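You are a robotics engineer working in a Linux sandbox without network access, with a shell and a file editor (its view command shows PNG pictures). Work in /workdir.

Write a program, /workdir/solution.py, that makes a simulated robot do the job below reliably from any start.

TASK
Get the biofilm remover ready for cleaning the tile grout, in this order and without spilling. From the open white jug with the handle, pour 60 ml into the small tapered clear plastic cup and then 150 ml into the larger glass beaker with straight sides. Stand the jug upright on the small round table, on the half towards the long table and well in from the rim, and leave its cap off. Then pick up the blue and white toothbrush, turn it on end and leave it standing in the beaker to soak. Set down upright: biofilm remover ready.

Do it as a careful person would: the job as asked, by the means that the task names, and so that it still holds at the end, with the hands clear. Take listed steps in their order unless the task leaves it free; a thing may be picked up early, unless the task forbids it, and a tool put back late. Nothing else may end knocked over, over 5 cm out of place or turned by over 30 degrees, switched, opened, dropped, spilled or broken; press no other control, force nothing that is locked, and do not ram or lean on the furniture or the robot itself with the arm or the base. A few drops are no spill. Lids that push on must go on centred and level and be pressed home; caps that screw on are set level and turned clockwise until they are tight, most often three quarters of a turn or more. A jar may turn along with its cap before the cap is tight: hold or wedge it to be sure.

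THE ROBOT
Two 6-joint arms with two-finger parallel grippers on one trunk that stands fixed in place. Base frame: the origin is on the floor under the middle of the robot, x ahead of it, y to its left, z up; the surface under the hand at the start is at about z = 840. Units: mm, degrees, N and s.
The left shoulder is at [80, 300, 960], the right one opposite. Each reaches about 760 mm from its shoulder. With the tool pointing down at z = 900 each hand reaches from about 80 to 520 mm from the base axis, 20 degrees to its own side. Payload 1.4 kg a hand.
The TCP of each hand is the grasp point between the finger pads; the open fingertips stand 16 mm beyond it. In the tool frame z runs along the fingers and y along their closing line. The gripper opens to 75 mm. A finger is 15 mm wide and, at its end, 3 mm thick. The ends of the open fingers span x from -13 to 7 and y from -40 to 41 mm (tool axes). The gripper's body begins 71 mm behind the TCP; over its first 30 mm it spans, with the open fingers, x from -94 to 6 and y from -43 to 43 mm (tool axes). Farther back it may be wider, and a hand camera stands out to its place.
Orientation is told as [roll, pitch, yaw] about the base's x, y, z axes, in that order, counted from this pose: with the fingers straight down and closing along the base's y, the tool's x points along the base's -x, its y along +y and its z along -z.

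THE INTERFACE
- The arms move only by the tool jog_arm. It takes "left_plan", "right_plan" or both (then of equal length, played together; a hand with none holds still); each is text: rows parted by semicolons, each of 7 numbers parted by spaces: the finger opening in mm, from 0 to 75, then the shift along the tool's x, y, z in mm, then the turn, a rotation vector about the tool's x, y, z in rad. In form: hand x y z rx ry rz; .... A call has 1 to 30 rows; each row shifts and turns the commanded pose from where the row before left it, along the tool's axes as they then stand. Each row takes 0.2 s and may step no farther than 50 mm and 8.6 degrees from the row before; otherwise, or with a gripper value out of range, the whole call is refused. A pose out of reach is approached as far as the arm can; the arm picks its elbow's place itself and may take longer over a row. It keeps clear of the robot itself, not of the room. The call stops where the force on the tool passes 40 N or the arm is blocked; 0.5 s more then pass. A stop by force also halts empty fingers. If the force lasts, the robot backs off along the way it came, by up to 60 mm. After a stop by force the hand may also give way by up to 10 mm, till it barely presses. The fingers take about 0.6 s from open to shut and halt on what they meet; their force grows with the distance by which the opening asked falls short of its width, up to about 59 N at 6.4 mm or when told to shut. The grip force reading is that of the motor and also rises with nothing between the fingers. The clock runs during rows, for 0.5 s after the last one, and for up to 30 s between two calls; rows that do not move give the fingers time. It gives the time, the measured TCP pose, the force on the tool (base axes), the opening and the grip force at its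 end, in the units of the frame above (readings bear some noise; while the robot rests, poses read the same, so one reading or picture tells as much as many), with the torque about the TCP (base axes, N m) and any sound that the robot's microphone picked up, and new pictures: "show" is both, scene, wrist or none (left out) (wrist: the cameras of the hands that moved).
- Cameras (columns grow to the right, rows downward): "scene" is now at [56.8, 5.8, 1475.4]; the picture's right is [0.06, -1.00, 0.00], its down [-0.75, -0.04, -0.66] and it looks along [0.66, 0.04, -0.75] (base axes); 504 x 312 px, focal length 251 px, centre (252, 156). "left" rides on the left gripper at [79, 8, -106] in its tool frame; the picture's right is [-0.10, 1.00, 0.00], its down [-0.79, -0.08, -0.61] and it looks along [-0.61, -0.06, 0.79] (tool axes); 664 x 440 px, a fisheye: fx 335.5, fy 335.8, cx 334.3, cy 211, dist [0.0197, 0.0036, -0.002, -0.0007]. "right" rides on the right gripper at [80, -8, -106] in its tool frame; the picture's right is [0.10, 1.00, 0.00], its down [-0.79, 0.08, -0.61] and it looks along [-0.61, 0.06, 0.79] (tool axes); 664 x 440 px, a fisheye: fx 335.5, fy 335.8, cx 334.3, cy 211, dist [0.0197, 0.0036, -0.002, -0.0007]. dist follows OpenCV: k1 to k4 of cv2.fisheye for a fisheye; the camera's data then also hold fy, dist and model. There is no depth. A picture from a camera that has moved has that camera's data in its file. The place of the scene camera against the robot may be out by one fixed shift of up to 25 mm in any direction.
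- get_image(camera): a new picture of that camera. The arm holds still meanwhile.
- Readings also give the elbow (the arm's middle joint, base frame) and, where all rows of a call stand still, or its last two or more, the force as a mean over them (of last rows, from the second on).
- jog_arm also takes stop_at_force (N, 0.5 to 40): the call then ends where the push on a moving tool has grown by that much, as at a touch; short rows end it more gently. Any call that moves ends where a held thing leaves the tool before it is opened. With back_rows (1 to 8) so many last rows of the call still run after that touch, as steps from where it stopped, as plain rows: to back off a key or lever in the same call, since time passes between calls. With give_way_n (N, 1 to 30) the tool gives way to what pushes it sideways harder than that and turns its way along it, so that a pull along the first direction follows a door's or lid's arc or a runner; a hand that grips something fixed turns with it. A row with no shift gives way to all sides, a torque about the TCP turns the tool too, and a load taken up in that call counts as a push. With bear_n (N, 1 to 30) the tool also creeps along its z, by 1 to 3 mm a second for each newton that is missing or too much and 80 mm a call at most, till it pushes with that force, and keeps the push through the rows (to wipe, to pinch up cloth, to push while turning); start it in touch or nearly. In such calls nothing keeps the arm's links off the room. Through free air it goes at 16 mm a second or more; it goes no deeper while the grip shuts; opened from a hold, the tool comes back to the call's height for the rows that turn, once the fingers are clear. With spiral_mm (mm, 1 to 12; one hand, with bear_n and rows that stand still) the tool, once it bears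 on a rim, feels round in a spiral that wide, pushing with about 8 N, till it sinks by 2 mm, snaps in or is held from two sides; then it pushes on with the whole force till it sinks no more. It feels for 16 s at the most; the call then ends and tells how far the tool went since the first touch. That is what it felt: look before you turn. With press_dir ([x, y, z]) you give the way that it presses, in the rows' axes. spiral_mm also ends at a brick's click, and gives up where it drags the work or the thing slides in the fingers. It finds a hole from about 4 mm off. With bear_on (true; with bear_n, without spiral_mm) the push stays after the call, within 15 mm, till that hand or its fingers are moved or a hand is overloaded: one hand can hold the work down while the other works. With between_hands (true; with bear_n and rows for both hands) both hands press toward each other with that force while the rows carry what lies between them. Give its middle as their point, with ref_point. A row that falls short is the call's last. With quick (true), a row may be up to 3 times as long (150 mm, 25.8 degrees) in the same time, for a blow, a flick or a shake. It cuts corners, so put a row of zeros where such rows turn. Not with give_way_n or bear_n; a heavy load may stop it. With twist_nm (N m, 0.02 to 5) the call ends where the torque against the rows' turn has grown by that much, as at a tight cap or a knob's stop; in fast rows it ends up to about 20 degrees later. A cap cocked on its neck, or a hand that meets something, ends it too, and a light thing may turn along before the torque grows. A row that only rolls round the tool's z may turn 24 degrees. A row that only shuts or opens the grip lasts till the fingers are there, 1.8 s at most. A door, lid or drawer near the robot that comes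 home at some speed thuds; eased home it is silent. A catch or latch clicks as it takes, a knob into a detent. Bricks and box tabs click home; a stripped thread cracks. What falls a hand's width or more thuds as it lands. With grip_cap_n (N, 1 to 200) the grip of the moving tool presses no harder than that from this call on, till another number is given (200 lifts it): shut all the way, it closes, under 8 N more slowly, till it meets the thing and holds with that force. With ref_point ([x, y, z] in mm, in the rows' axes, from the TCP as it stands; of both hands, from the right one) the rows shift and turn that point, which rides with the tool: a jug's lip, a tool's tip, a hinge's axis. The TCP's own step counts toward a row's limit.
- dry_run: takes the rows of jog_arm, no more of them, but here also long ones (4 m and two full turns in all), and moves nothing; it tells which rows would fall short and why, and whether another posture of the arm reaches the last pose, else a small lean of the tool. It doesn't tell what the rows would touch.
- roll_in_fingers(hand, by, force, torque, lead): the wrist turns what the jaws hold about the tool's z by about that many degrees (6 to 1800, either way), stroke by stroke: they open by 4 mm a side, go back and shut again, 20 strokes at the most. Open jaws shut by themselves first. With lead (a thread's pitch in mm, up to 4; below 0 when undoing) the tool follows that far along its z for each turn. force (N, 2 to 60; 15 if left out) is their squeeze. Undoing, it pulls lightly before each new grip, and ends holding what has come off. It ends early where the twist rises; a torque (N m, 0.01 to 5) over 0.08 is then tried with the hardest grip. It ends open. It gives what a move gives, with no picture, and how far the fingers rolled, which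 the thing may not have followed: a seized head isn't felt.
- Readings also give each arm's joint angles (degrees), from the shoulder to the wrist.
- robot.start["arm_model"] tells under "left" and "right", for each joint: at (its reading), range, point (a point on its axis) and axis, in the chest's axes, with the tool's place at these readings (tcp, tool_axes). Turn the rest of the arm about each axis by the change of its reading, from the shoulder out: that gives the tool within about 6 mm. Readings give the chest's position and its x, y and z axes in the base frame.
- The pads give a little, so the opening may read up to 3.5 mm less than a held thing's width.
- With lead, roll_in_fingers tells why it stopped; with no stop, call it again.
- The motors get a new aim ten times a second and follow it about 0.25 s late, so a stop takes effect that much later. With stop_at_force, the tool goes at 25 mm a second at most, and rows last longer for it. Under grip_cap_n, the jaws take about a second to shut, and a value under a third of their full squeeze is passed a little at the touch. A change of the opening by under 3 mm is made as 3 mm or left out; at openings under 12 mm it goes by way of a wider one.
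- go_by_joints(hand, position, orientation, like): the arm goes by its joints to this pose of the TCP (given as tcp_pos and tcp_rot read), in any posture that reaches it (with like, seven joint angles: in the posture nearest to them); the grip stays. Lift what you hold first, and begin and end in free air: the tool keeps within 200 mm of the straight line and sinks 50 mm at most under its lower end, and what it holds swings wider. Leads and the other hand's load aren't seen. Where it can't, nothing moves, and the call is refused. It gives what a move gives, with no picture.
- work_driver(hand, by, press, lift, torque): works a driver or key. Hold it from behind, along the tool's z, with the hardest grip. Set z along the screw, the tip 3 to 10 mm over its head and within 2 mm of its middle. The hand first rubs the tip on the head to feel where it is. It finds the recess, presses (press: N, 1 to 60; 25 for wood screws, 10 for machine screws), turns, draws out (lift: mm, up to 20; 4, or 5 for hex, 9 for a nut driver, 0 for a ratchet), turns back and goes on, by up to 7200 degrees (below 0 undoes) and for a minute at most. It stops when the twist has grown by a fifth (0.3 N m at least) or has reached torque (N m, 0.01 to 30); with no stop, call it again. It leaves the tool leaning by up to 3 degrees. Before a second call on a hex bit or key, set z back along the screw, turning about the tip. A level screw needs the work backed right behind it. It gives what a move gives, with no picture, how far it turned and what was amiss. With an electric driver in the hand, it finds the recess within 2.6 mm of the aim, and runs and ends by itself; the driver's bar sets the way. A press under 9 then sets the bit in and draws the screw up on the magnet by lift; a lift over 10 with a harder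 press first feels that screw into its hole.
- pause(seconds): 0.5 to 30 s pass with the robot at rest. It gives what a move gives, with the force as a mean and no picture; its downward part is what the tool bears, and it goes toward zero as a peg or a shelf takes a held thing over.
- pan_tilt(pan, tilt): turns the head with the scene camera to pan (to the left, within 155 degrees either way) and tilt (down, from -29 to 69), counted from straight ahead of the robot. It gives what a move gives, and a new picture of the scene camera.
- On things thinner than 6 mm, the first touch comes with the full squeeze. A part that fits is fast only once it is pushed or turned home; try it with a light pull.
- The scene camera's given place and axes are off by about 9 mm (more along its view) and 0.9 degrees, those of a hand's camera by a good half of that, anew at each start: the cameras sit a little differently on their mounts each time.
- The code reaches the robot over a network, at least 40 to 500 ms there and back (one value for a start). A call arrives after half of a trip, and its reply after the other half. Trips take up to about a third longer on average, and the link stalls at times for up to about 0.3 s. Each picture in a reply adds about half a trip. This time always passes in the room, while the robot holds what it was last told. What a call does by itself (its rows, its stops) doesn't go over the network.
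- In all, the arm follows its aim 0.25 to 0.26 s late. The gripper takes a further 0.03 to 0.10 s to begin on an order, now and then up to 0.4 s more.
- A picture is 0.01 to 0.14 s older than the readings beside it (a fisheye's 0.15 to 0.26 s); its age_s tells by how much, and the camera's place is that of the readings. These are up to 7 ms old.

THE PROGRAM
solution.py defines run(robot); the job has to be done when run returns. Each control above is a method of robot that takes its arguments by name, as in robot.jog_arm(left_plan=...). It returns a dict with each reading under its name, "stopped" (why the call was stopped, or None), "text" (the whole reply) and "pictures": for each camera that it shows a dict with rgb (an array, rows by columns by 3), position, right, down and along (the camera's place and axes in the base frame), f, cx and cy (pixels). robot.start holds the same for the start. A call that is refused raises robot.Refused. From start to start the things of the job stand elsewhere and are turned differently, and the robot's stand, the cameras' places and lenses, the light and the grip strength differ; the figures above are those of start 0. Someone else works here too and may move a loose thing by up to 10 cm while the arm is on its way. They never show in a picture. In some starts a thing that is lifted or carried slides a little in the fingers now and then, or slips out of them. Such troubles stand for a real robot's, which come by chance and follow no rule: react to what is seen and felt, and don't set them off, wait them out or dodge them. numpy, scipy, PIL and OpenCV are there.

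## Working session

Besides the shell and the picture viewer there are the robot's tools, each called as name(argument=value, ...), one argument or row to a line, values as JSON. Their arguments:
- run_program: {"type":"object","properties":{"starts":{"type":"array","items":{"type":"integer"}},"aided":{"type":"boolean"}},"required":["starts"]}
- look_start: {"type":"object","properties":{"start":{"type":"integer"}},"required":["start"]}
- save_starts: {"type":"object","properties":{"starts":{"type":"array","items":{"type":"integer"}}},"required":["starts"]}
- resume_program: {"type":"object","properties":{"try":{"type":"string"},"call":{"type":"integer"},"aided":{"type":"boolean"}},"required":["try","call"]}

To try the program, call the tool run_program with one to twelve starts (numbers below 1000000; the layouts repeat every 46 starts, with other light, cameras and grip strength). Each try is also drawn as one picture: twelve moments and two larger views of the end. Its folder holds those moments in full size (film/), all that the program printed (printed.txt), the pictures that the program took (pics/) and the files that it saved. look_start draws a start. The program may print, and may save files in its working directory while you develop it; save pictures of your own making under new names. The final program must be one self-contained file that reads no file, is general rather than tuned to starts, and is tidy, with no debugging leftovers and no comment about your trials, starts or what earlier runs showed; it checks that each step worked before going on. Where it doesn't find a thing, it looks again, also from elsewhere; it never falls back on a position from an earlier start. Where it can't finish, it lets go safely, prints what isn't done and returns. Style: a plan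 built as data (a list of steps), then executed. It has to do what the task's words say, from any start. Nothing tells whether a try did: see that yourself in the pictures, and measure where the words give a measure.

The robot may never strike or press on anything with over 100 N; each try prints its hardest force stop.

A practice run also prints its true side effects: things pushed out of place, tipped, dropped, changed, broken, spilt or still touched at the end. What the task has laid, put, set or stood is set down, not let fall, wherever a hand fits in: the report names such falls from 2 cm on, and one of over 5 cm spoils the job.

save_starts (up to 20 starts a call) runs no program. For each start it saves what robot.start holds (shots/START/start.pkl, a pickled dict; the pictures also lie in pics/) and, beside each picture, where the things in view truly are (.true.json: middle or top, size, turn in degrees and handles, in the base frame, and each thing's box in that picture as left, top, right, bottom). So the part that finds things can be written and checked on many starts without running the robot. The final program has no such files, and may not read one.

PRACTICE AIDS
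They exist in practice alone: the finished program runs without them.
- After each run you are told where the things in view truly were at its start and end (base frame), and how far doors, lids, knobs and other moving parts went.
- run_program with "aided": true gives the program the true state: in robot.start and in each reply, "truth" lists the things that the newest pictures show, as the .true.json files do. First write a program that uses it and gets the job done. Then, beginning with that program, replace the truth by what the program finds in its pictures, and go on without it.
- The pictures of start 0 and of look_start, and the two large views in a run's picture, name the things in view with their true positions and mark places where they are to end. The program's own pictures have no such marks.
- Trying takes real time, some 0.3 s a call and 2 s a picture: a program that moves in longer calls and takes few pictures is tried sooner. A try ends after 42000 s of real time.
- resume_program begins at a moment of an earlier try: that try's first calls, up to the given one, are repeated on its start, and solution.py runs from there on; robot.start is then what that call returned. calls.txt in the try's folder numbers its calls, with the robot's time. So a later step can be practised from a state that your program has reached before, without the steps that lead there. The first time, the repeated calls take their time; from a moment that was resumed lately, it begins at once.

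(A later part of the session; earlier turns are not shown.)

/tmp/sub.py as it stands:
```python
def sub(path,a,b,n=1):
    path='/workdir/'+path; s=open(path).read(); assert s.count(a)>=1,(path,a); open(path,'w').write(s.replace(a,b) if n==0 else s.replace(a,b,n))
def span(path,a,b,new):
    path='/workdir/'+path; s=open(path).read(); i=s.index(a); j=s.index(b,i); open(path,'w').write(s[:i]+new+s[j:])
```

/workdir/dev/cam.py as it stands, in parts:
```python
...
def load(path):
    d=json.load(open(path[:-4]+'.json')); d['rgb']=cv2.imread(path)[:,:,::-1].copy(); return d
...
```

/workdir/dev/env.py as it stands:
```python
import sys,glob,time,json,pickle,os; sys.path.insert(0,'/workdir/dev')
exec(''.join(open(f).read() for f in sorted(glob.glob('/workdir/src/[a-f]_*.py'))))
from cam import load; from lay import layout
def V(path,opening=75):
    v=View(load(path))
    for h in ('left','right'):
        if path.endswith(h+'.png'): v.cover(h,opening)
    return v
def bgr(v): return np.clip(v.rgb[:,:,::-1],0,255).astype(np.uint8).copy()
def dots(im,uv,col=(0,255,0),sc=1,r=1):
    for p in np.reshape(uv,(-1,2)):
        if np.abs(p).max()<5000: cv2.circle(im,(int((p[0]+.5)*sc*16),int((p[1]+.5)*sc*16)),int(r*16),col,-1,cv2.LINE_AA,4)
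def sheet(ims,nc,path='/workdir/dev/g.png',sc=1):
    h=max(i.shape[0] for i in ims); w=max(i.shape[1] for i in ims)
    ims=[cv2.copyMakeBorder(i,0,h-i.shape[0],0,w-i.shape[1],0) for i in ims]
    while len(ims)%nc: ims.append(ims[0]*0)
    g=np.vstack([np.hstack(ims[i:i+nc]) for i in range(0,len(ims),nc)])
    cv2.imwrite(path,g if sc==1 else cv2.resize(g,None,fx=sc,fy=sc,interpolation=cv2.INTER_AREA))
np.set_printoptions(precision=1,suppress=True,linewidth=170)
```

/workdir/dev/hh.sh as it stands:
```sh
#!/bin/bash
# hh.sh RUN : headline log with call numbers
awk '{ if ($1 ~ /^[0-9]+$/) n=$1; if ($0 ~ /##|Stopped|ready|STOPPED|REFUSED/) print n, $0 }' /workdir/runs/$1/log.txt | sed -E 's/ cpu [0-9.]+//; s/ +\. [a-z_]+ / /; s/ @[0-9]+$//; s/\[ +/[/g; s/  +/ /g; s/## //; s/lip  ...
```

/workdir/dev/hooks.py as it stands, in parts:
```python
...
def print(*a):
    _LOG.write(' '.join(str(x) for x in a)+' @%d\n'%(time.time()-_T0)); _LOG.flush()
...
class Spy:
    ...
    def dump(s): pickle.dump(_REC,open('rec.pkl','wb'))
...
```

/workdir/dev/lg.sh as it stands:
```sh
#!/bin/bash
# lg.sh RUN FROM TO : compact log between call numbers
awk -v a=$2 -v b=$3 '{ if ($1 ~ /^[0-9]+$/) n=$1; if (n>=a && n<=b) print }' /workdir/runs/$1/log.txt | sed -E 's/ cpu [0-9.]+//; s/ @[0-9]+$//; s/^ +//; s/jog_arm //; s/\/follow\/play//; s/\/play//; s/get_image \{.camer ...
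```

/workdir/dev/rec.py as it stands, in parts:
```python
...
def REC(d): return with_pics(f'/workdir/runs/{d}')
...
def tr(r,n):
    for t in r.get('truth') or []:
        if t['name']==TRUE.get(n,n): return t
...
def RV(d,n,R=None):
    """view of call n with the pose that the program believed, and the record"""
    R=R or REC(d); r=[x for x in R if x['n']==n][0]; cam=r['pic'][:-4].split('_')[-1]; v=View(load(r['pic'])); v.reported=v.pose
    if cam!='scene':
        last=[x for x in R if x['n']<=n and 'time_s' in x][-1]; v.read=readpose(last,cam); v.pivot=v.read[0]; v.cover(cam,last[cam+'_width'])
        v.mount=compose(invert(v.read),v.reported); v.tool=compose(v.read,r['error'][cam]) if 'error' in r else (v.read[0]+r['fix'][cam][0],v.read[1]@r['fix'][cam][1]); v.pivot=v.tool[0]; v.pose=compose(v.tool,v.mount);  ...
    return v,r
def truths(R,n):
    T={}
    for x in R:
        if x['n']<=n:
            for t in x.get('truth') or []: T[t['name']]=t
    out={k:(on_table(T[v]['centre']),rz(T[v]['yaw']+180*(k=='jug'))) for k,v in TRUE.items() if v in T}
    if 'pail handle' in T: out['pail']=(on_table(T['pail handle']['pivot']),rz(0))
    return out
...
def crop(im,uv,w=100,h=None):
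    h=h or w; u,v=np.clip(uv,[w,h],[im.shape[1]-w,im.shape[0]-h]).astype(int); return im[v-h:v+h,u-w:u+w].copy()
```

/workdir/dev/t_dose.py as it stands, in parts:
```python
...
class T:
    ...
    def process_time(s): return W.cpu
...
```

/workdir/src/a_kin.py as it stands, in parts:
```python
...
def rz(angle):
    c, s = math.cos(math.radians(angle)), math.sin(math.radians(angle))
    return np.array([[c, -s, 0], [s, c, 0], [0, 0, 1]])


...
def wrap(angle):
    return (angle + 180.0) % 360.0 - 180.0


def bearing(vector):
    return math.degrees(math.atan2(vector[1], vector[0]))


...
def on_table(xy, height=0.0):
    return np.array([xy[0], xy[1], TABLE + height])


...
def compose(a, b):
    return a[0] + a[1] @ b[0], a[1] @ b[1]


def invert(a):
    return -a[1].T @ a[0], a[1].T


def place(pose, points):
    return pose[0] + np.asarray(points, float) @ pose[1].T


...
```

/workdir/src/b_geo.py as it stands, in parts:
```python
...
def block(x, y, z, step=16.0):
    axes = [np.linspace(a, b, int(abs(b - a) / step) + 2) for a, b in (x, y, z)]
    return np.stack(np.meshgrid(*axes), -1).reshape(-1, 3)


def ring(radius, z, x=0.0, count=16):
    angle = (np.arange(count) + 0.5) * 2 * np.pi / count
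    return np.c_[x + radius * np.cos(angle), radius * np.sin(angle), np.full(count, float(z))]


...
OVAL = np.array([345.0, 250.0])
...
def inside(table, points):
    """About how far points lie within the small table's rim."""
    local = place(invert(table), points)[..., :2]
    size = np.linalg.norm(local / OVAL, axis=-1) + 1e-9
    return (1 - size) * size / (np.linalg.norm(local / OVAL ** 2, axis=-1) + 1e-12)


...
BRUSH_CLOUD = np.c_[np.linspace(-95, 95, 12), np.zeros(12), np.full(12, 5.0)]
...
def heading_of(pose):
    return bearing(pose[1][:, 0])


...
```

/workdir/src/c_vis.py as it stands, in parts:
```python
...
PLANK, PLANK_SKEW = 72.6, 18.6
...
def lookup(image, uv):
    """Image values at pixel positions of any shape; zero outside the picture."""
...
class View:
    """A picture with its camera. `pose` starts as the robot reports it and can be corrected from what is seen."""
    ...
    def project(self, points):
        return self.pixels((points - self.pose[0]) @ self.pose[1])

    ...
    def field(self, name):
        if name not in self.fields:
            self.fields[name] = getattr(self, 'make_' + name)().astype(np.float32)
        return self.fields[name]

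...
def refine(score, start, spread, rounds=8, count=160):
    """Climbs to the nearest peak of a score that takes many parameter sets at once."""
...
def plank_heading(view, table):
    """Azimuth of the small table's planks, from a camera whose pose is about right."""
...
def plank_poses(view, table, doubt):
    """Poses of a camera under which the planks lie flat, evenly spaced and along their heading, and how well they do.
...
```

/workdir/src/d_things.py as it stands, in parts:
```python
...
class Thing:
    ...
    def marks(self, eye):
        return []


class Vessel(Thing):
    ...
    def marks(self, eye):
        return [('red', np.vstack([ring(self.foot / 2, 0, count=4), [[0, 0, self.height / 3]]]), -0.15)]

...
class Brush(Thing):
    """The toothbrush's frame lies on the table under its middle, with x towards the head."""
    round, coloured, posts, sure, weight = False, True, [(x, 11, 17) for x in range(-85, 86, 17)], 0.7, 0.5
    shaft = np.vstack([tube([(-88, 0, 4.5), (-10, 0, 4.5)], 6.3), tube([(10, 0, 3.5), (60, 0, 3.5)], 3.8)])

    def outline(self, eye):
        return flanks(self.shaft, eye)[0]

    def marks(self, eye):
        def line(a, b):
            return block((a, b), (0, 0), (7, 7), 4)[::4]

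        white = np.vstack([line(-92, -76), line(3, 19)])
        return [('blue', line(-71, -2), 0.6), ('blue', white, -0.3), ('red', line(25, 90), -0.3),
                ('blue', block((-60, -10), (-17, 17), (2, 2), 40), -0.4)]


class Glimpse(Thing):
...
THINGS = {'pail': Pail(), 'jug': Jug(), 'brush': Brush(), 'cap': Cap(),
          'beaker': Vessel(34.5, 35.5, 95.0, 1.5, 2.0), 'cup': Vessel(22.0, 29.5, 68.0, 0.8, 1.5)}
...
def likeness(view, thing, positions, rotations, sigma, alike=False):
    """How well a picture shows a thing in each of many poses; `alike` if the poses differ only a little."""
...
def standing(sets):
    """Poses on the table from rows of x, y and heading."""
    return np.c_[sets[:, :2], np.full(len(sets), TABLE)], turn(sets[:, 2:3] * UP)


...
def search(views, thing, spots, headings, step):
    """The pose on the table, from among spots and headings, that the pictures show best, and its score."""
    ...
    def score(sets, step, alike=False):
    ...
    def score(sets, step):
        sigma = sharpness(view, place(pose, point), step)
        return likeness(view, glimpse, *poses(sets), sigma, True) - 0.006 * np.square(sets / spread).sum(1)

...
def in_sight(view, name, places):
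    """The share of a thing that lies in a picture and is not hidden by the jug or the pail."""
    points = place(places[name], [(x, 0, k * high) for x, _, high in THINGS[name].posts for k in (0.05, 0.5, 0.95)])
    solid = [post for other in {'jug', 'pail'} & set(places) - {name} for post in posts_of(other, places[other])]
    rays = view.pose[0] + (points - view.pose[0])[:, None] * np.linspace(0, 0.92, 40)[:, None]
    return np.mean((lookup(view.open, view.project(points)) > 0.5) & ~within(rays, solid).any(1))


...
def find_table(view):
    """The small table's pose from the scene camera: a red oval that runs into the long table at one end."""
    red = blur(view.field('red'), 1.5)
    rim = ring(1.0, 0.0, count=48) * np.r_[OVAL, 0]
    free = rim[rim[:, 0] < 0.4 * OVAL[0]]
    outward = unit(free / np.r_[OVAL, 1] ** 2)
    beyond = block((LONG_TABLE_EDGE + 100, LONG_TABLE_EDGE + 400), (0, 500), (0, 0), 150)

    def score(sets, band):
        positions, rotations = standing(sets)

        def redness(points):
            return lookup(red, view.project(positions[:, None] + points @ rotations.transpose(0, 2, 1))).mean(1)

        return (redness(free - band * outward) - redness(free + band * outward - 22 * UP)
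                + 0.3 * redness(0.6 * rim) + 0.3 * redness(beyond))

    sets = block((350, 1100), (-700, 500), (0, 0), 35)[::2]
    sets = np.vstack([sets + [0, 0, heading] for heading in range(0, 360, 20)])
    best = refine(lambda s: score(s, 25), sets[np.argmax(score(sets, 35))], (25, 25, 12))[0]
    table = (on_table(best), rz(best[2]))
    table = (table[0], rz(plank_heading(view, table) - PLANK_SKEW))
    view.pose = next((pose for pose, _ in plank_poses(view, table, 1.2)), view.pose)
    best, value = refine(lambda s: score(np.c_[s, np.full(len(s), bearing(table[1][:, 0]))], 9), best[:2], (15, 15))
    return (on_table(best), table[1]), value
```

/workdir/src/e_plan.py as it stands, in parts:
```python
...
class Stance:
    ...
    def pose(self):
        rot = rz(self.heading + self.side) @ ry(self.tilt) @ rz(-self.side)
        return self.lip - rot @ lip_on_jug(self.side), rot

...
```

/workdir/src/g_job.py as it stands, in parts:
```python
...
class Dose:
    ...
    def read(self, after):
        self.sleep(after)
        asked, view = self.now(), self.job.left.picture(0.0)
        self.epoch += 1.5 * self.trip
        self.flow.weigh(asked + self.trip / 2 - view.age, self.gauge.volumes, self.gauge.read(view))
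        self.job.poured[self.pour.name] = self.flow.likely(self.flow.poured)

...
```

View /workdir/dev/g.png

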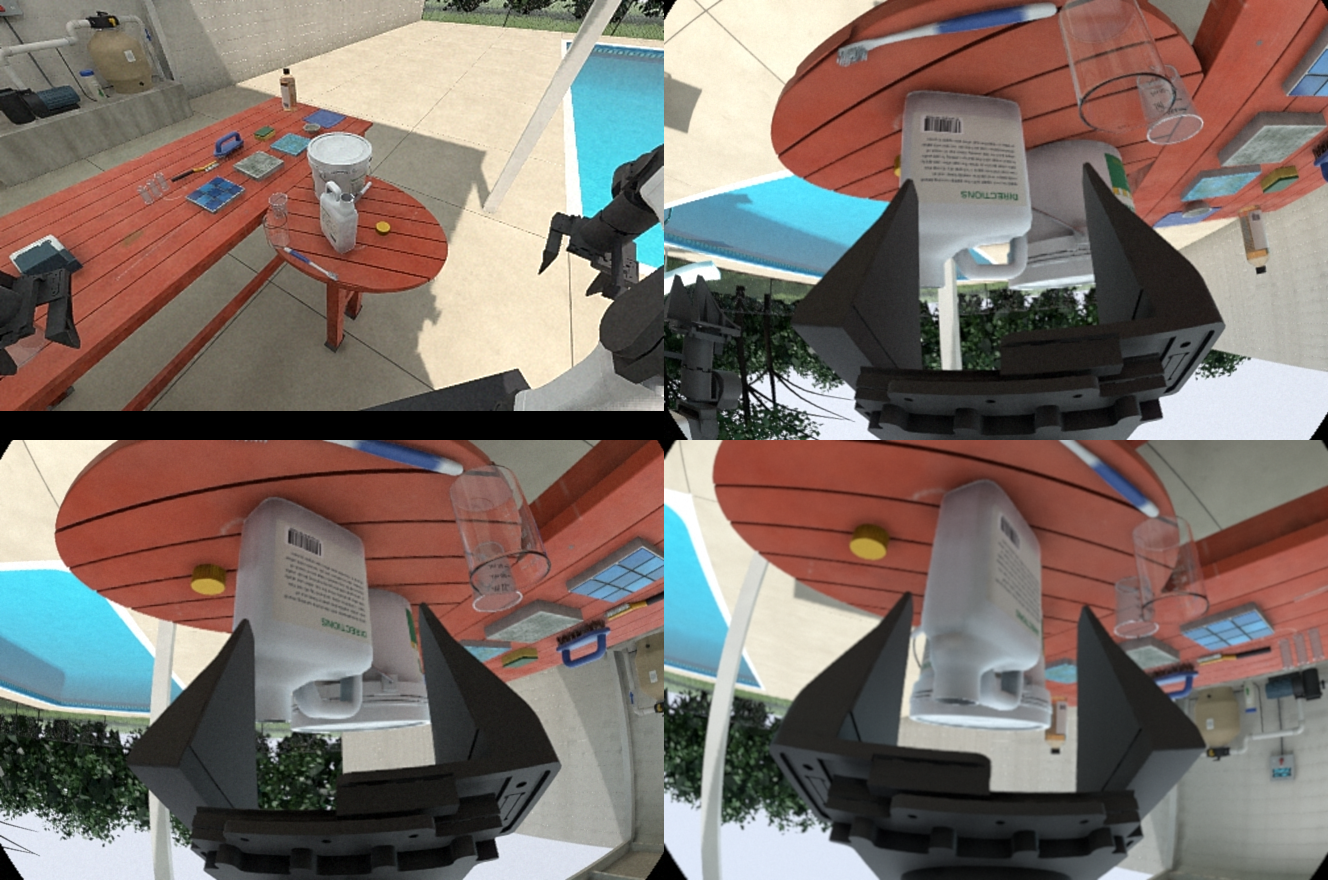

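```bash
cd /workdir; cat dev/t_brush.py; ls runs | awk -F_ '{print $1}' | uniq -c | tail -8; for d in runs/02[4-7]*; do echo -n "$(basename $d):$(ls $d/pics/*.png | wc -l) "; done; cat dev/hooks.py | head -70
```

```text
exec(open('/workdir/dev/rec.py').read())
ims=[]
for d in sys.argv[1:]:
    R=REC(d)
    for r in R:
        if 'pic' in r and 'sight_brush' in r['stack']:
            v,_=RV(d,r['n'],R); last=[x for x in R if x['n']<=r['n'] and 'time_s' in x][-1]; rd=readpose(last,'right')
            tool=(rd[0]+r['fix']['right'][0],rd[1]@r['fix']['right'][1]); b=compose(tool,invert(r['brush_grip'])); t=tr(r,'brush')
            seen,val=locate(v,THINGS['brush'],b,r['brush_grip'][0],12,4); T=truths(R,r['n']); off=r['places']['beaker'][0]-T['beaker'][0]
            print(d,r['n'],'%.2f'%val,'share %.2f'%Glimpse(v,THINGS['brush'],b).share,'believed err',t and b[0]-off-t['centre'],'seen err',t and seen[0]-off-t['centre'],t and t['tilt'])
            im=bgr(v); show(im,v,THINGS['brush'],b,(0,0,255)); show(im,v,THINGS['brush'],seen); show(im,v,THINGS['beaker'],r['places']['beaker'],(255,255,0)); ims.append(im[::-1,::-1])
sheet(ims,3)
      3 020
      6 021
      6 022
      1 023
     12 024
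      6 025
      6 026
      5 027
024_start0:79 024_start1:76 024_start10:74 024_start12:78 024_start13:65 024_start14:74 024_start15:67 024_start2:52 024_start3:12 024_start5:74 024_start8:91 024_start9:18 025_start12:91 025_start19:60 025_start2:66 025_start26:78 025_start31:120 025_start8:36 026_start1:76 026_start12:108 026_start19:102 026_start26:131 026_start5:63 026_start8:44 027_start1:96 027_start16:104 027_start34:92 027_start44:165 027_start6:234 

# ======================= development hooks (never in the final program)
import os, sys, time, pickle, threading, traceback
_wd=threading.Timer(WATCHDOG,lambda: os._exit(3)); _wd.daemon=True; _wd.start()
_T0=time.time(); _LOG=open('log.txt','w'); _REC=[]
np.set_printoptions(precision=1,suppress=True,linewidth=200)
def print(*a):
    _LOG.write(' '.join(str(x) for x in a)+' @%d\n'%(time.time()-_T0)); _LOG.flush()
TRUE=dict(pail=None,jug='biofilm remover jug',beaker='lab beaker',cup='dosing cup',brush='toothbrush',cap='jug cap')
class Spy:
    def __init__(s,robot):
        s._r=robot; s.start=robot.start; s.Refused=robot.Refused; s.n=0; s.truth={}; s.seen={}; s.eat(robot.start); s.job=None; pickle.dump(robot.start,open('start.pkl','wb'))
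    def eat(s,r):
        for t in r.get('truth') or []: s.truth[t['name']]=t; s.seen[t['name']]=s.n
    def __getattr__(s,name):
        f=getattr(s._r,name)
        def call(**k):
            s.n+=1
            assert s.n<1500
            try: r=f(**k)
            except s.Refused as e:
                _REC.append(dict(n=s.n,call=name,args=k,refused=str(e),stack=[])); print('%3d REFUSED'%s.n,name,e,k if name!='jog_arm' else ''); raise
            s.eat(r); s.last=r
            st=[x.name for x in traceback.extract_stack()[:-1] if x.name not in('<module>','call','run','_run')][-5:]
            rec={kk:v for kk,v in r.items() if kk not in('pictures','text')}; rec.update(n=s.n,call=name,args=k,stack=st,real=time.time()-_T0)
            j=s.job
            if j is not None: rec.update(places=dict(j.places),table=j.table,fix={a.hand:(a.offset,a.twist) for a in(j.left,j.right)},grip=j.load and j.load.grip,brush_grip=j.brush_grip,tag=getattr(j,'tag',None))
            _REC.append(rec)
            if s.n%4==0: s.dump()
            h=k.get('hand') or k.get('camera') or ('left' if 'left_plan' in k else 'right'); h=h if h!='scene' else 'right'
            if 'time_s' not in r: print('%3d %s %s'%(s.n,name,k),'/'.join(st[-4:])); return r
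            print('%3d t=%.1f %s %s'%(s.n,r['time_s'],name,h),'/'.join(st[-3:]),r[h+'_tcp_pos'],'w',r[h+'_width'],'F',r[h+'_force'],('STOPPED '+str(r['stopped'])) if r.get('stopped') else '')
            return r
        return call
    def dump(s): pickle.dump(_REC,open('rec.pkl','wb'))
def true_pose(spy,name):
    if name=='pail': return on_table(np.array(spy.truth['pail handle']['pivot'])),rz(0)
    t=spy.truth[TRUE[name]]
    return on_table(t['centre']),rz(t['yaw']+180*(name=='jug'))
def true_jug(spy,R0):
    t=spy.truth[TRUE['jug']]; c=np.array(t['centre']); hv=np.array(t['handles'][0])-c
    def res(w):
        R=turn(w)@R0
        return np.r_[R@[-28.5,0,84]-hv,1.5*wrap(bearing(-R[:,0])-t['yaw']),1.5*(math.degrees(math.acos(min(1,R[2,2])))-t['tilt'])]
    R=turn(least_squares(res,np.zeros(3)+1e-2).x)@R0
    return c-R@[0,0,98],R
_init=Job.__init__
def _init2(s,robot): _init(s,robot); robot.job=s
Job.__init__=_init2
_move=Load.move
def _move2(s,jug,borne=1.0):
    try: return _move(s,jug,borne)
    finally:
        p=s.pose; print('      load err',p[0]-jug[0],turn_of(p[1]@jug[1].T),'dq',joints('right',s.arm.read)[0]-joints('right',s.arm.as_read(compose(jug,s.grip)))[0],'borne',borne)
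Load.move=_move2
_run=run
def run(robot):
    spy=Spy(robot)
    try: _run(spy)
    except BaseException: print('## EXC',traceback.format_exc())
    finally: spy.dump(); print('## END')
```

```bash
cd /workdir; cat > dev/mk_brushset.py <<'E'
exec(open('/workdir/dev/rec.py').read())
out=[]
for d in sorted(os.listdir('/workdir/runs')):
    if d[:3] not in('024','025','026','027'): continue
    R=REC(d); cnt=0
    for i,r in enumerate(R[:-1]):
        if not r.get('pic'): continue
        st=r['stack']; nx=R[i+1]
        T=truths(R,r['n']); t=tr(r,'brush')
        if 'brush' not in T or nx.get('table') is None: continue
        if 'scene' in r['pic']:
            if cnt>5: continue
            v,_=RV(d,r['n'],R); table,val=find_table(v); kind='scene'; places=T
        elif ('look' in st and ('survey' in st or 'see' in st or 'take_brush' in st)) or 'grasp_brush' in st:
            if r['n']>330 or 'fix' not in r: continue
            v,_=RV(d,r['n'],R); cam=r['pic'][:-4].split('_')[-1]
            v.pose=compose((v.read[0]+nx['fix'][cam][0],v.read[1]@nx['fix'][cam][1]),v.mount); table=nx['table']; kind='close' if 'grasp_brush' in st else cam; places=nx['places']
        else: continue
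        if t is not None and (t['tilt']>12 or abs(t['centre'][2]-848)>12): continue
        cnt+=kind=='scene'
        sight=in_sight(v,'brush',T)
        out.append(dict(run=d,n=r['n'],kind=kind,pic=r['pic'],pose=v.pose,open=v.open.astype(np.uint8),table=table,truth=T,places=places,sight=sight,seen=t is not None))
pickle.dump(out,open('/tmp/brushset.pkl','wb'))
import collections
print(collections.Counter((o['kind'],o['sight']>.8) for o in out))
E
time python3 dev/mk_brushset.py
```

```text
Counter({('right', np.False_): 97, ('right', np.True_): 89, ('left', np.True_): 86, ('scene', np.True_): 56, ('close', np.False_): 19, ('left', np.False_): 8, ('close', np.True_): 4, ('scene', np.False_): 1})
real	0m59.662s
user	0m55.193s
sys	0m4.600s
```

```bash
cd /workdir; cat > dev/t_bf.py <<'E'
exec(open('/workdir/dev/rec.py').read())
S=pickle.load(open('/tmp/brushset.pkl','rb'))
def view_of(o):
    v=View(load(o['pic'])); v.pose=o['pose']; v.open=o['open'].astype(np.float32); return v
def parts(v,pose):
    th=THINGS['brush']; eye=place(invert(pose),v.pose[0])
    class E(Thing):
        def outline(s,e): return th.outline(e)
    out=[likeness(v,E(),pose[0][None],pose[1][None],1.0,True)[0]]
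    for c,p,w in th.marks(eye):
        uv=v.project(place(pose,p)); out.append(np.mean(lookup(v.field(c),uv)*lookup(v.open,uv)))
    return np.array(out)
def one(o):
    v=view_of(o); th=THINGS['brush']; t=o['truth']['brush']
    spots=place(o['table'],block((-OVAL[0],OVAL[0]),(-OVAL[1],OVAL[1]),(0,0),th.step)[::2]); spots=spots[inside(o['table'],spots)>-15]
    far=np.linalg.norm(spots-t[0],axis=1)
    tp,tv=search([v],th,spots[far<45],heading_of(t)+np.arange(-12,13,12),th.step)
    fp,fv=search([v],th,spots[far>150],np.arange(0,360,12),th.step)
    return dict(run=o['run'],n=o['n'],kind=o['kind'],sight=o['sight'],tv=tv,fv=fv,tp=tp,fp=fp,tparts=parts(v,tp),fparts=parts(v,fp),err=np.linalg.norm(tp[0]-t[0]),herr=wrap(heading_of(tp)-heading_of(t)),fin=inside(o['table'],place(fp,BRUSH_CLOUD)).min())
if __name__=='__main__':
    from multiprocessing import Pool
    cv2.setNumThreads(1)
    sel=[o for o in S if o['kind']!='right' or o['sight']>.8 or o['n']%3==0]
    with Pool(2) as p: res=p.map(one,sel,4)
    pickle.dump(res,open('/tmp/bf.pkl','wb'))
    np.set_printoptions(precision=2)
    for k in('scene','left','right','close'):
        rr=[r for r in res if r['kind']==k]; tt=[r for r in rr if r['sight']>.8 or k=='close']
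        print(k,len(rr),len(tt),'true',np.percentile([r['tv'] for r in tt],[0,5,25,50,100]),'false',np.percentile([r['fv'] for r in rr],[50,75,95,100]),'false>true',sum(r['fv']>r['tv'] for r in tt))
        print('   tparts p5',np.percentile([r['tparts'] for r in tt],5,axis=0),'med',np.median([r['tparts'] for r in tt],axis=0))
        print('   fparts p95',np.percentile([r['fparts'] for r in rr],95,axis=0),'med',np.median([r['fparts'] for r in rr],axis=0))
E
time OMP_NUM_THREADS=1 OPENBLAS_NUM_THREADS=1 timeout 560 python3 dev/t_bf.py
```

```text
<string>:715: RuntimeWarning: Mean of empty slice.
numpy/_core/_methods.py:136: RuntimeWarning: invalid value encountered in divide
  ret = um.true_divide(
multiprocessing.pool.RemoteTraceback: 
"""
Traceback (most recent call last):
  File "/workdir/dev/t_bf.py", line 17, in one
    tp,tv=search([v],th,spots[far<45],heading_of(t)+np.arange(-12,13,12),th.step)
          ~~~~~~^^^^^^^^^^^^^^^^^^^^^^^^^^^^^^^^^^^^^^^^^^^^^^^^^^^^^^^^^^^^^^^^^
  File "<string>", line 729, in search
ValueError: attempt to get argmax of an empty sequence
"""

The above exception was the direct cause of the following exception:

Traceback (most recent call last):
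  File "/workdir/dev/t_bf.py", line 24, in <module>
    with Pool(2) as p: res=p.map(one,sel,4)
                           ~~~~~^^^^^^^^^^^
ValueError: attempt to get argmax of an empty sequence

real	5m25.781s
user	10m24.311s
sys	0m8.191s
```

```bash
cd /workdir; cat > dev/t_bf2.py <<'E'
exec(open('/workdir/dev/t_bf.py').read().split('def parts')[0])
S=[o for o in S if inside(o['table'],o['truth']['brush'][0])>0]
def line(a,b,y=0,z=7): return block((a,b),(y,y),(z,z),4)[::4]
F=[('blue',line(-71,-2)),('blue',np.vstack([line(-92,-76),line(3,19)])),('red',line(25,90)),('pale',np.vstack([line(-90,-78),line(5,60)])),('red',np.vstack([line(-80,80,-17,0),line(-80,80,17,0)]))]
def parts(v,pose):
    th=THINGS['brush']
    class E(Thing):
        def outline(s,e): return th.outline(e)
    out=[likeness(v,E(),pose[0][None],pose[1][None],1.0,True)[0]]
    for c,p in F:
        uv=v.project(place(pose,p)); out.append(np.mean(lookup(v.field(c),uv)*lookup(v.open,uv)))
    return np.array(out)
def one(o):
    v=view_of(o); th=THINGS['brush']; t=o['truth']['brush']
    spots=t[0]+block((-35,35),(-35,35),(0,0),7)[::2]
    tp,tv=search([v],th,spots,heading_of(t)+np.arange(-12,13,12),th.step)
    return dict(run=o['run'],n=o['n'],kind=o['kind'],sight=o['sight'],tv=tv,tp=tp,tparts=parts(v,tp),err=np.linalg.norm(tp[0]-t[0]))
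if __name__=='__main__':
    from multiprocessing import Pool
    cv2.setNumThreads(1)
    sel=[o for o in S if o['kind']=='close' or o['sight']>.8]
    with Pool(2) as p: res=p.map(one,sel,4)
    pickle.dump(res,open('/tmp/bf2.pkl','wb'))
    np.set_printoptions(precision=2)
    print('edge blue bluewhite redneck pale redbeside')
    for k in('scene','left','right','close'):
        tt=[r for r in res if r['kind']==k]
        print(k,len(tt),'true',np.percentile([r['tv'] for r in tt],[0,5,25,50,100]))
        for q in (0,10,50): print('   p%d'%q,np.percentile([r['tparts'] for r in tt],q,axis=0))
        for r in sorted(tt,key=lambda r:r['tv'])[:4]: print('      ',r['run'],r['n'],'%.2f %.0f'%(r['tv'],r['err']),r['tparts'])
E
time OMP_NUM_THREADS=1 OPENBLAS_NUM_THREADS=1 timeout 560 python3 dev/t_bf2.py
```

```text
edge blue bluewhite redneck pale redbeside
scene 46 true [1.11 1.21 1.26 1.3  1.37]
   p0 [0.61 0.77 0.   0.   0.98 0.49]
   p10 [0.73 0.77 0.   0.   0.99 0.85]
   p50 [0.77 0.93 0.02 0.   1.   0.91]
       027_start34 5 1.11 6 [0.61 0.84 0.   0.   0.99 0.86]
       027_start34 93 1.14 9 [0.62 0.86 0.   0.01 0.99 0.95]
       024_start9 6 1.20 3 [0.7  0.84 0.   0.   0.99 0.84]
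       024_start9 57 1.21 7 [0.72 0.81 0.   0.   1.   0.85]
left 67 true [0.3  0.7  1.5  1.52 1.58]
   p0 [0.43 0.   0.   0.   0.   0.15]
   p10 [0.87 0.96 0.   0.   0.88 0.63]
   p50 [0.94 0.98 0.02 0.   0.98 0.91]
       026_start12 178 0.30 13 [0.43 0.   0.   0.42 0.24 0.29]
       026_start12 172 0.32 30 [0.62 0.   0.   1.   0.   0.92]
       026_start12 180 0.36 17 [0.66 0.   0.   1.   0.28 0.7 ]
       026_start12 170 0.46 44 [0.47 0.   0.   0.01 0.37 0.15]
right 82 true [0.95 1.45 1.52 1.54 1.65]
   p0 [0.63 0.54 0.   0.   0.75 0.26]
   p10 [0.9  0.97 0.   0.   0.97 0.76]
   p50 [0.96 0.98 0.01 0.   1.   0.87]
       026_start8 64 0.95 26 [0.63 0.54 0.   0.   0.75 0.67]
       026_start8 59 0.99 21 [0.63 0.59 0.   0.   0.75 0.71]
       025_start2 12 1.44 5 [0.87 0.99 0.06 0.   1.   0.53]
       027_start34 12 1.45 7 [0.88 0.96 0.04 0.01 0.97 0.78]
close 18 true [0.99 1.02 1.12 1.26 1.34]
   p0 [0.49 0.41 0.   0.   0.29 0.5 ]
   p10 [0.52 0.97 0.01 0.   0.57 0.58]
   p50 [0.69 0.99 0.05 0.   0.85 0.69]
       025_start31 309 0.99 15 [0.74 0.41 0.   0.   0.85 0.82]
       025_start2 157 1.03 13 [0.55 1.   0.4  0.   0.29 0.54]
       025_start2 163 1.05 5 [0.49 1.   0.12 0.   0.68 0.63]
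       027_start6 169 1.08 12 [0.51 1.   0.08 0.   0.5  0.5 ]
real	0m21.987s
user	0m39.974s
sys	0m2.004s
```

```bash
cd /workdir; cat > /tmp/e.py <<'E'
exec(open('/tmp/sub.py').read())
sub('src/d_things.py',"""[(x, 11, 17) for x in range(-85, 86, 17)], 0.7, 0.5""","""[(x, 11, 17) for x in range(-85, 86, 17)], 1.15, 0.35""")
sub('src/d_things.py',"""        return [('blue', line(-71, -2), 0.6), ('blue', white, -0.3), ('red', line(25, 90), -0.3),
                ('blue', block((-60, -10), (-17, 17), (2, 2), 40), -0.4)]""","""        return [('blue', line(-71, -2), 1.2), ('blue', white, -0.6), ('red', line(25, 90), -0.3),
                ('blue', block((-60, -10), (-17, 17), (2, 2), 40), -0.8)]""")
E
python3 /tmp/e.py; cat > dev/t_bf3.py <<'E'
exec(open('/workdir/dev/t_bf.py').read().split('def parts')[0])
S=[o for o in S if inside(o['table'],o['truth']['brush'][0])>0]
def one(o):
    v=view_of(o); th=THINGS['brush']; t=o['truth']['brush']
    spots=place(o['table'],block((-OVAL[0],OVAL[0]),(-OVAL[1],OVAL[1]),(0,0),th.step)[::2]); spots=spots[inside(o['table'],spots)>-15]
    if o['kind']=='close': spots=spots[np.linalg.norm(spots-t[0],axis=1)<60]
    t0=time.process_time(); p,val=search([v],th,spots,np.arange(0,360,12),th.step)
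    return dict(run=o['run'],n=o['n'],kind=o['kind'],sight=o['sight'],val=val,err=np.linalg.norm(p[0]-t[0]),herr=wrap(heading_of(p)-heading_of(t)),cpu=time.process_time()-t0)
if __name__=='__main__':
    from multiprocessing import Pool
    cv2.setNumThreads(1)
    sel=[o for i,o in enumerate(S) if o['kind'] in('scene','close') or (o['sight']>.8 and i%3==0) or (o['sight']<.8 and i%2==0)]
    with Pool(2) as p: res=p.map(one,sel,4)
    np.set_printoptions(precision=2)
    for k in('scene','left','right','close'):
        rr=[r for r in res if r['kind']==k]; good=[r for r in rr if r['err']<45 and abs(r['herr'])<15]; bad=[r for r in rr if r not in good]
        print(k,len(rr),'good',len(good),np.percentile([r['val'] for r in good],[0,5,25,50]),'cpu %.1f'%np.mean([r['cpu'] for r in rr]))
        print('   bad',[(r['run'][1:],r['n'],round(r['val'],2),round(r['sight'],1),int(r['err'])) for r in sorted(bad,key=lambda r:-r['val'])[:6]])
        print('   missed',[(r['run'][1:],r['n'],round(r['val'],2)) for r in bad if r['sight']>.8])
E
time OMP_NUM_THREADS=1 OPENBLAS_NUM_THREADS=1 timeout 560 python3 dev/t_bf3.py
```

```text
scene 46 good 45 [1.61 1.7  1.78 1.86] cpu 2.2
   bad [('24_start10', 6, 0.77, np.float64(1.0), 434)]
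   missed [('24_start10', 6, 0.77)]
left 25 good 21 [2.04 2.07 2.1  2.11] cpu 2.6
   bad [('26_start12', 180, 0.86, np.float64(1.0), 475), ('26_start12', 172, 0.78, np.float64(1.0), 473), ('25_start12', 231, 0.75, np.float64(0.6), 436), ('26_start1', 172, 0.7, np.float64(0.1), 453)]
   missed [('26_start12', 172, 0.78), ('26_start12', 180, 0.86)]
right 55 good 42 [1.01 1.16 1.88 2.11] cpu 2.7
   bad [('25_start31', 293, 1.82, np.float64(0.5), 76), ('27_start1', 184, 1.14, np.float64(0.3), 94), ('25_start8', 79, 0.71, np.float64(0.6), 337), ('25_start8', 12, 0.7, np.float64(0.5), 448), ('27_start34', 188, 0.68, np.float64(0.3), 376), ('26_start8', 46, 0.65, np.float64(0.6), 478)]
   missed []
close 18 good 18 [1.28 1.48 1.71 1.84] cpu 0.3
   bad []
   missed []
real	2m46.995s
user	5m18.702s
sys	0m2.586s
```

```bash
cd /workdir; dev/hh.sh 027_start6 120 | grep -v "READ\|TIP\|LIP" | head -20; dev/lg.sh 027_start6 165 184 150 | head -50
```

```text
 survey ()
10 take_jug ()
25 pour ('cup', 60.0)
28 WATCH cup az 129 dist 337 high 156
28 PLAN cup side 75 heading -5 lip z 118 onset 71.0 grip [-18.3 -5.7 135.3]
92 pour ('beaker', 150.0)
95 WATCH beaker az 114 dist 212 high 117
95 PLAN beaker side 90 heading 24 lip z 121 onset 78.4 grip [-18.3 -5.8 135.9]
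148 stand_jug ()
163 take_brush ()
176 176 t=201.2 jog_arm right travel/follow/play [450.8, -136.7, 917.4] w 0.0 F [-0.5, 0.3, 0.2] STOPPED stopped in row 
176 DROPPED
292 TROUBLE the toothbrush could not be picked up
405 TROUBLE the toothbrush could not be picked up
515 TROUBLE the toothbrush could not be picked up
515 Stopped: the toothbrush could not be picked up. Not done: pick up the toothbrush; stand the toothbrush in the beaker
517 END
165 IMG right see/look_at/look/picture
. register 0.96 2.25 turn [0.5 -2.1 -3.4] shift [-7.5 6.1 -9.2]
. nudge brush 1.51 moved [1.3 1.7] err [-9.7 -0.2] -1
. nudge cap 0.53 moved [-3.4 5.8] err [-20.5 7.6] 
. nudge beaker 0.43 moved [0.7 0.5] err [-7.6 2.3] 
. nudge cup 0.23 moved [-1.9 -1.9] err [-9.3 -3.3] 
. search brush 1.51 err [-7.9 -1.4] -1
. nudge brush 1.51 moved [0.7 0.9] err [-8.1 -1.6] -1
. find brush True err [-8.1 -1.6] -1
166 t=185.8 right travel [560.0, -67.2, 910.7] w 37.8 
167 t=186.8 right grasp_brush/settle [565.4, -67.4, 907.0] w 37.8 
168 t=187.7 right grasp_brush/settle [564.7, -67.9, 904.6] w 37.8 
169 IMG right attempt/take_brush/grasp_brush/picture
. search brush 1.08 err [-8.2 -8. ] -0
. nudge brush 1.07 moved [0.1 -6.2] err [-8. -7.7] -0
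. find brush True err [-8.2 -8. ] -0
170 t=190.0 right shift [560.9, -72.4, 861.7] w 37.8 
171 t=191.0 right grasp_brush/settle [561.7, -74.4, 868.6] w 37.8 
172 t=191.9 right grasp_brush/settle [563.2, -73.6, 873.2] w 37.8 
173 t=193.4 right shift [563.5, -74.4, 859.0] w 37.8 
174 t=196.1 right grasp_brush/grip [563.1, -74.7, 856.4] w 13.3 
175 t=197.9 right grasp_brush [551.0, -80.6, 892.8] w 13.3 
176 t=201.2 right travel [450.8, -136.7, 917.4] w 0.0 STOPPED stopped in row 6 (right hand): the held thing left the tool; the commanded pose is now t
## DROPPED
177 t=202.9 pause right attempt/let_go/wait [450.8, -136.8, 917.4] w 0.0 
178 t=203.9 left travel [306.5, 364.3, 1039.1] w 74.9 
179 t=207.9 right travel [251.5, -521.4, 1028.4] w 74.9 
180 t=209.1 pan_tilt right _att2/attempt/survey [251.5, -521.5, 1028.5] w 74.9 
. find_table [715.9 -231.9 840. ] 45 0.86
. search pail 0.72 err [2.6 -7.2] 
. find pail True err [2.6 -7.2] 
. search jug 0.93 err [3.6 -6.6] -1
. find jug True err [3.6 -6.6] -1
. search brush 0.66 err [92. -81.7] -175
. find brush False 
. search cap 0.55 err [-7.9 -4.4] 
. find cap True err [-7.9 -4.4] 
181 t=217.0 left travel [563.1, 58.1, 997.4] w 74.9 
182 IMG left survey/look_at/look/picture
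. register 0.71 1.09 turn [0.9 -0.7 -2.6] shift [13.8 12.2 -9.4]
. nudge jug 0.90 moved [-0.8 1.8] err [2.8 -4.8] -1
. nudge cap 0.34 moved [2.4 33.1] err [-5.5 28.7] 
183 t=220.9 left travel [464.4, -41.1, 1029.5] w 74.9 
184 IMG left survey/look_at/look/picture
. register 0.79 1.22 turn [3.3 0.8 -2.6] shift [1.3 13.2 1.7]
. nudge jug 1.06 moved [-0.5 0.2] err [2.6 -5.3] -0
. nudge cap 0.48 moved [-3.8 16. ] err [-11.7 11.6] 
```

```bash
cd /workdir; cat > /tmp/a.py <<'E'
exec(open('/workdir/dev/t_bf.py').read().split('def parts')[0])
for o in S:
  if o['kind']=='scene' and (o['run'],o['n']) in(('024_start10',6),('027_start44',5)):
    v=view_of(o); th=THINGS['brush']; t=o['truth']['brush']
    spots=place(o['table'],block((-OVAL[0],OVAL[0]),(-OVAL[1],OVAL[1]),(0,0),th.step)[::2]); spots=spots[inside(o['table'],spots)>-15]
    print(o['run'],'inside',inside(o['table'],t[0]),'heading',heading_of(t),'nearest spot',np.linalg.norm(spots-t[0],axis=1).min())
    sets=np.vstack([np.c_[spots[:,:2],np.full(len(spots),h)] for h in np.arange(0,360,12)])
    sc=likeness(v,th,*standing(sets),1.0); near=(np.linalg.norm(sets[:,:2]-t[0][:2],axis=1)<40)
    print(' coarse near',sc[near].max(),sets[near][sc[near].argmax()],'far',np.sort(sc[~near])[-5:])
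    print(' local',search([v],th,t[0]+block((-35,35),(-35,35),(0,0),7)[::2],heading_of(t)+np.arange(-12,13,12),7))
    im=bgr(v); uv=v.project(t[0]); b=(v.field('blue')*255).astype(np.uint8)
    cv2.imwrite('/tmp/%s.png'%o['run'],np.hstack([cv2.resize(crop(x,uv,50),None,fx=4,fy=4,interpolation=cv2.INTER_NEAREST) for x in(im,cv2.cvtColor(b,8))]))
sheet([cv2.imread('/tmp/%s.png'%r) for r in('024_start10','027_start44')],1)
E
python3 /tmp/a.py
```

```text
024_start10 inside 6.381823701122372 heading -135.0 nearest spot 3.0577288900279886
 coarse near 0.6216711104281557 [523.9  18.6 252. ] far [0.7 0.7 0.7 0.7 0.7]
 local ((array([499.2,  34.4, 840. ]), array([[-0.7,  0.7,  0. ],
       [-0.7, -0.7,  0. ],
       [ 0. ,  0. ,  1. ]])), 1.9240083382523134)
027_start44 inside -8.463020038834575 heading -135.0 nearest spot 8.1107364240369
 coarse near 0.5362463648604969 [517.8 -68.2 252. ] far [0.7 0.7 0.7 0.7 0.7]
 local ((array([502.3, -48.3, 840. ]), array([[-0.7,  0.7,  0. ],
       [-0.7, -0.7,  0. ],
       [ 0. ,  0. ,  1. ]])), 1.8022856958631808)
```

View /workdir/dev/g.png

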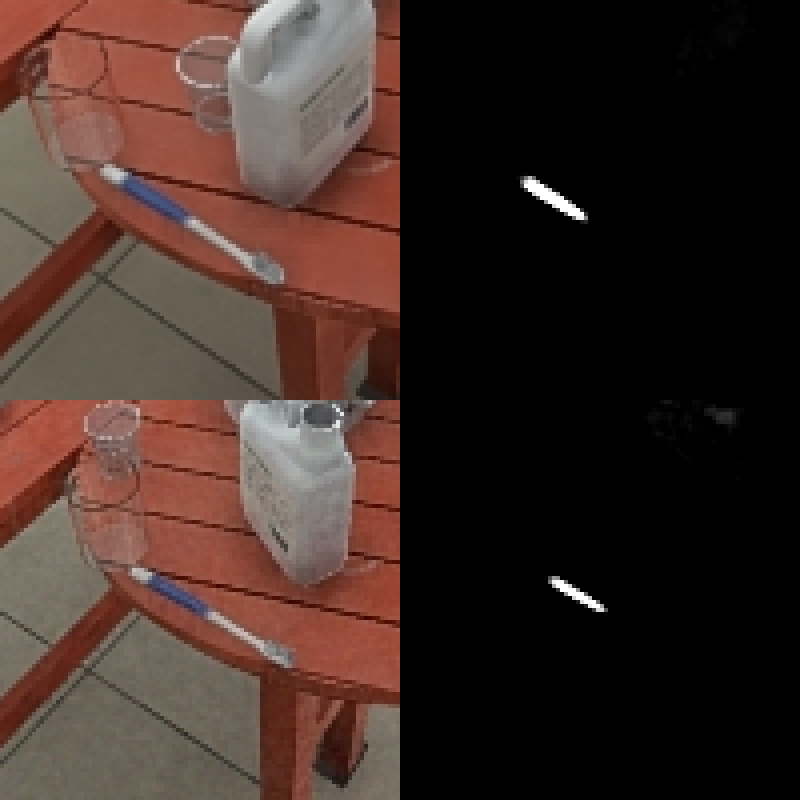

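```bash
cd /workdir; cat > /tmp/a.py <<'E'
exec(open('/workdir/dev/t_bf.py').read().split('def parts')[0])
ims=[]
for o in S:
  if o['kind']=='scene' and o['n']<8:
    v=view_of(o); T=o['truth']; t=o['truth']['brush']
    if 'beaker' not in T: continue
    true=T['beaker'][0]+[72,-228,0]
    p,val=search([v],THINGS['pail'],T['pail'][0]+block((-35,35),(-35,35),(0,0),7)[::2],[0],7); off=p[0]-T['pail'][0]
    print(o['run'],'table err (table frame)',((o['table'][0]-true-off)@rz(45))[:2],'head %.1f'%heading_of(o['table']),'scene off',off[:2],'brush in table frame',((t[0]-true)@rz(45))[:2],'inside %.0f'%inside((true,rz(45)),place(t,BRUSH_CLOUD)).min())
    if o['run'] in('024_start10','027_start44'):
        im=cv2.resize(bgr(v),None,fx=3,fy=3,interpolation=cv2.INTER_CUBIC); rim=ring(1.0,0.0,count=96)*np.r_[OVAL,0]
        dots(im,v.project(place(o['table'],rim)),(0,255,0),3,1.5); dots(im,v.project(place((true+off,rz(45)),rim)),(255,0,0),3,1.5); ims.append(crop(im,v.project(true)*3,300,220))
sheet(ims,2)
E
python3 /tmp/a.py
```

```text
024_start0 table err (table frame) [-24.9 -37.5] head 46.4 scene off [-14.9   4.9] brush in table frame [-21.2 229.1] inside 6
024_start1 table err (table frame) [-3.9 13.1] head 45.0 scene off [11.5 12.3] brush in table frame [-21.2 229.1] inside 6
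024_start10 table err (table frame) [-32.3 -26.8] head 44.8 scene off [-11.1   6.6] brush in table frame [-21.2 229.1] inside 6
024_start12 table err (table frame) [-8.3 16.3] head 45.4 scene off [-20.1  -4.2] brush in table frame [-21.2 229.1] inside 6
024_start13 table err (table frame) [-5.1 11.8] head 46.5 scene off [ -0.5 -11. ] brush in table frame [-34.6 207.2] inside 8
024_start14 table err (table frame) [ 0.1 13.2] head 45.4 scene off [-0.6 -4.6] brush in table frame [-20.5 228.4] inside 7
024_start15 table err (table frame) [-2.9 16.8] head 44.8 scene off [ 4.4 -1.5] brush in table frame [-20.5 228.4] inside 7
024_start2 table err (table frame) [-4.5 18.7] head 44.6 scene off [2.7 2.1] brush in table frame [-20.5 228.4] inside 7
024_start3 table err (table frame) [-30.5 -38.2] head 44.5 scene off [3.3 5.6] brush in table frame [-21.2 229.1] inside 6
024_start5 table err (table frame) [-2.3 13.9] head 44.4 scene off [  1.3 -11.6] brush in table frame [-66.5 200.8] inside 17
024_start8 table err (table frame) [-4.   7.3] head 46.4 scene off [3.  4.2] brush in table frame [-33.2 205.8] inside 17
024_start9 table err (table frame) [-5.3 16.2] head 45.4 scene off [-0.7 -5.2] brush in table frame [-20.5 228.4] inside 7
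025_start12 table err (table frame) [-9.6 15.2] head 45.5 scene off [-19.7  -2.3] brush in table frame [-21.2 229.1] inside 6
025_start19 table err (table frame) [-30.9 -30.2] head 44.3 scene off [-12.7  -5.8] brush in table frame [-21.2 229.1] inside 6
025_start2 table err (table frame) [-5.  19.5] head 44.2 scene off [ 2.9 -0.5] brush in table frame [-20.5 228.4] inside 7
025_start26 table err (table frame) [-8.6 15.4] head 45.1 scene off [-16.1   6.7] brush in table frame [-46.  218.5] inside 5
025_start31 table err (table frame) [-5.1 14.6] head 44.9 scene off [  7.5 -13.2] brush in table frame [-21.2 229.1] inside 6
025_start8 table err (table frame) [-4.8  7.9] head 46.4 scene off [3.9 4.8] brush in table frame [-33.2 205.8] inside 17
026_start1 table err (table frame) [-3.7 13.6] head 44.9 scene off [11.6 11.5] brush in table frame [-21.2 229.1] inside 6
026_start12 table err (table frame) [-9.5 15.5] head 45.5 scene off [-19.5  -3.1] brush in table frame [-21.2 229.1] inside 6
026_start19 table err (table frame) [-31. -30.] head 44.4 scene off [-12.4  -5.6] brush in table frame [-21.2 229.1] inside 6
026_start26 table err (table frame) [-8.  16.5] head 45.2 scene off [-16.1   6.1] brush in table frame [-46.  218.5] inside 5
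026_start5 table err (table frame) [-2.8 12.9] head 44.4 scene off [  1.9 -10.5] brush in table frame [-66.5 200.8] inside 17
026_start8 table err (table frame) [-4.5  9. ] head 46.2 scene off [5.1 4.6] brush in table frame [-33.2 205.8] inside 17
027_start1 table err (table frame) [-4.9 12.8] head 45.2 scene off [11.3 11.6] brush in table frame [-21.2 229.1] inside 6
027_start16 table err (table frame) [-3.3  9.3] head 46.0 scene off [ -7.9 -18.1] brush in table frame [-33.9 176.8] inside 59
027_start34 table err (table frame) [-5.6 11.2] head 44.8 scene off [3.9 2.7] brush in table frame [ 30.4 177.5] inside -22
027_start44 table err (table frame) [-34.7 -32.4] head 44.8 scene off [-9.7 -4.5] brush in table frame [-21.2 229.1] inside 6
027_start6 table err (table frame) [-4.5 18.5] head 44.7 scene off [ 4.3 -8.4] brush in table frame [-20.5 228.4] inside 7
```

View /workdir/dev/g.png

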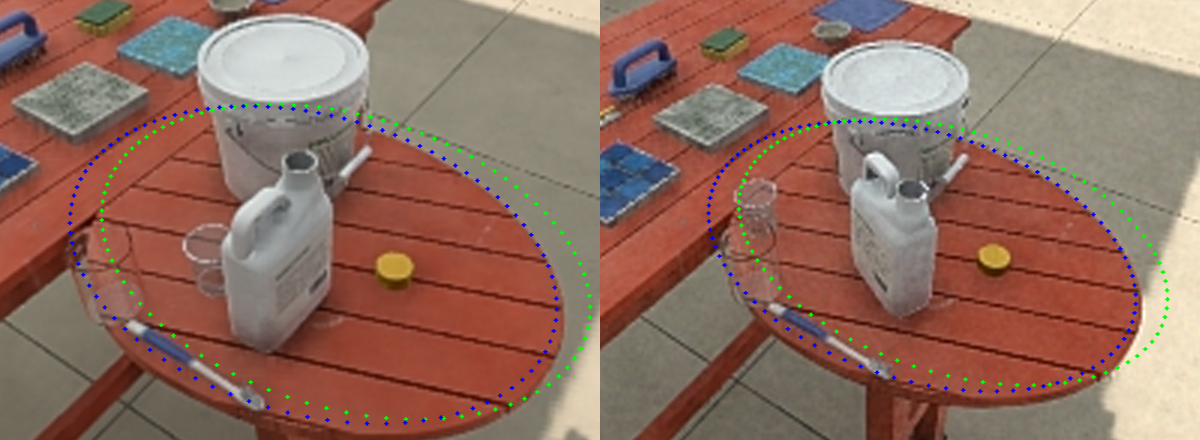

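```bash
cd /workdir; cat > /tmp/e.py <<'E'
exec(open('/tmp/sub.py').read())
sub('src/d_things.py',"""    table = (on_table(best), rz(best[2]))
    table = (table[0], rz(plank_heading(view, table) - PLANK_SKEW))
    view.pose = next((pose for pose, _ in plank_poses(view, table, 1.2)), view.pose)
    best, value = refine(lambda s: score(np.c_[s, np.full(len(s), bearing(table[1][:, 0]))], 9), best[:2], (15, 15))
    return (on_table(best), table[1]), value""","""    heading = plank_heading(view, (on_table(best), rz(best[2]))) - PLANK_SKEW
    view.pose = next((pose for pose, _ in plank_poses(view, (on_table(best), rz(heading)), 1.2)), view.pose)
    for band, reach in ((30, 90), (16, 40), (8, 20)):
        sets = block((-reach, reach), (-reach, reach), (0, 0), band / 5)[::2] + [best[0], best[1], heading]
        scores = score(sets, band)
        best = sets[scores > scores.max() - 0.02].mean(0)
    return (on_table(best), rz(heading)), scores.max()""")
E
python3 /tmp/e.py; cat > /tmp/a.py <<'E'
exec(open('/workdir/dev/t_bf.py').read().split('def parts')[0])
ims=[]; E=[]
for o in S:
  if o['kind']=='scene' and o['n']<8:
    v=V(o['pic']); T=o['truth']
    if 'beaker' not in T: continue
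    true=T['beaker'][0]+[72,-228,0]; table,val=find_table(v)
    p,_=search([v],THINGS['pail'],T['pail'][0]+block((-35,35),(-35,35),(0,0),7)[::2],[0],7); off=p[0]-T['pail'][0]
    E.append(np.r_[((table[0]-true-off)@rz(45))[:2],heading_of(table),100*val])
    if o['run'] in('024_start10','027_start44','027_start6','027_start16'):
        im=cv2.resize(bgr(v),None,fx=3,fy=3,interpolation=cv2.INTER_CUBIC); rim=ring(1.0,0.0,count=96)*np.r_[OVAL,0]
        dots(im,v.project(place(table,rim)),(0,255,0),3,1.5); dots(im,v.project(place((true+off,rz(45)),rim)),(255,0,0),3,1.5); ims.append(crop(im,v.project(true)*3,300,220))
print(np.percentile(E,[0,10,50,90,100],axis=0))
sheet(ims,2)
E
python3 /tmp/a.py
```

```text
[[-11.6   8.   44.2  75.4]
 [ -8.2   9.8  44.4  79.3]
 [ -3.3  15.5  45.   83.5]
 [ -1.2  19.   46.4  86.5]
 [  1.2  19.6  46.5  87.4]]
```

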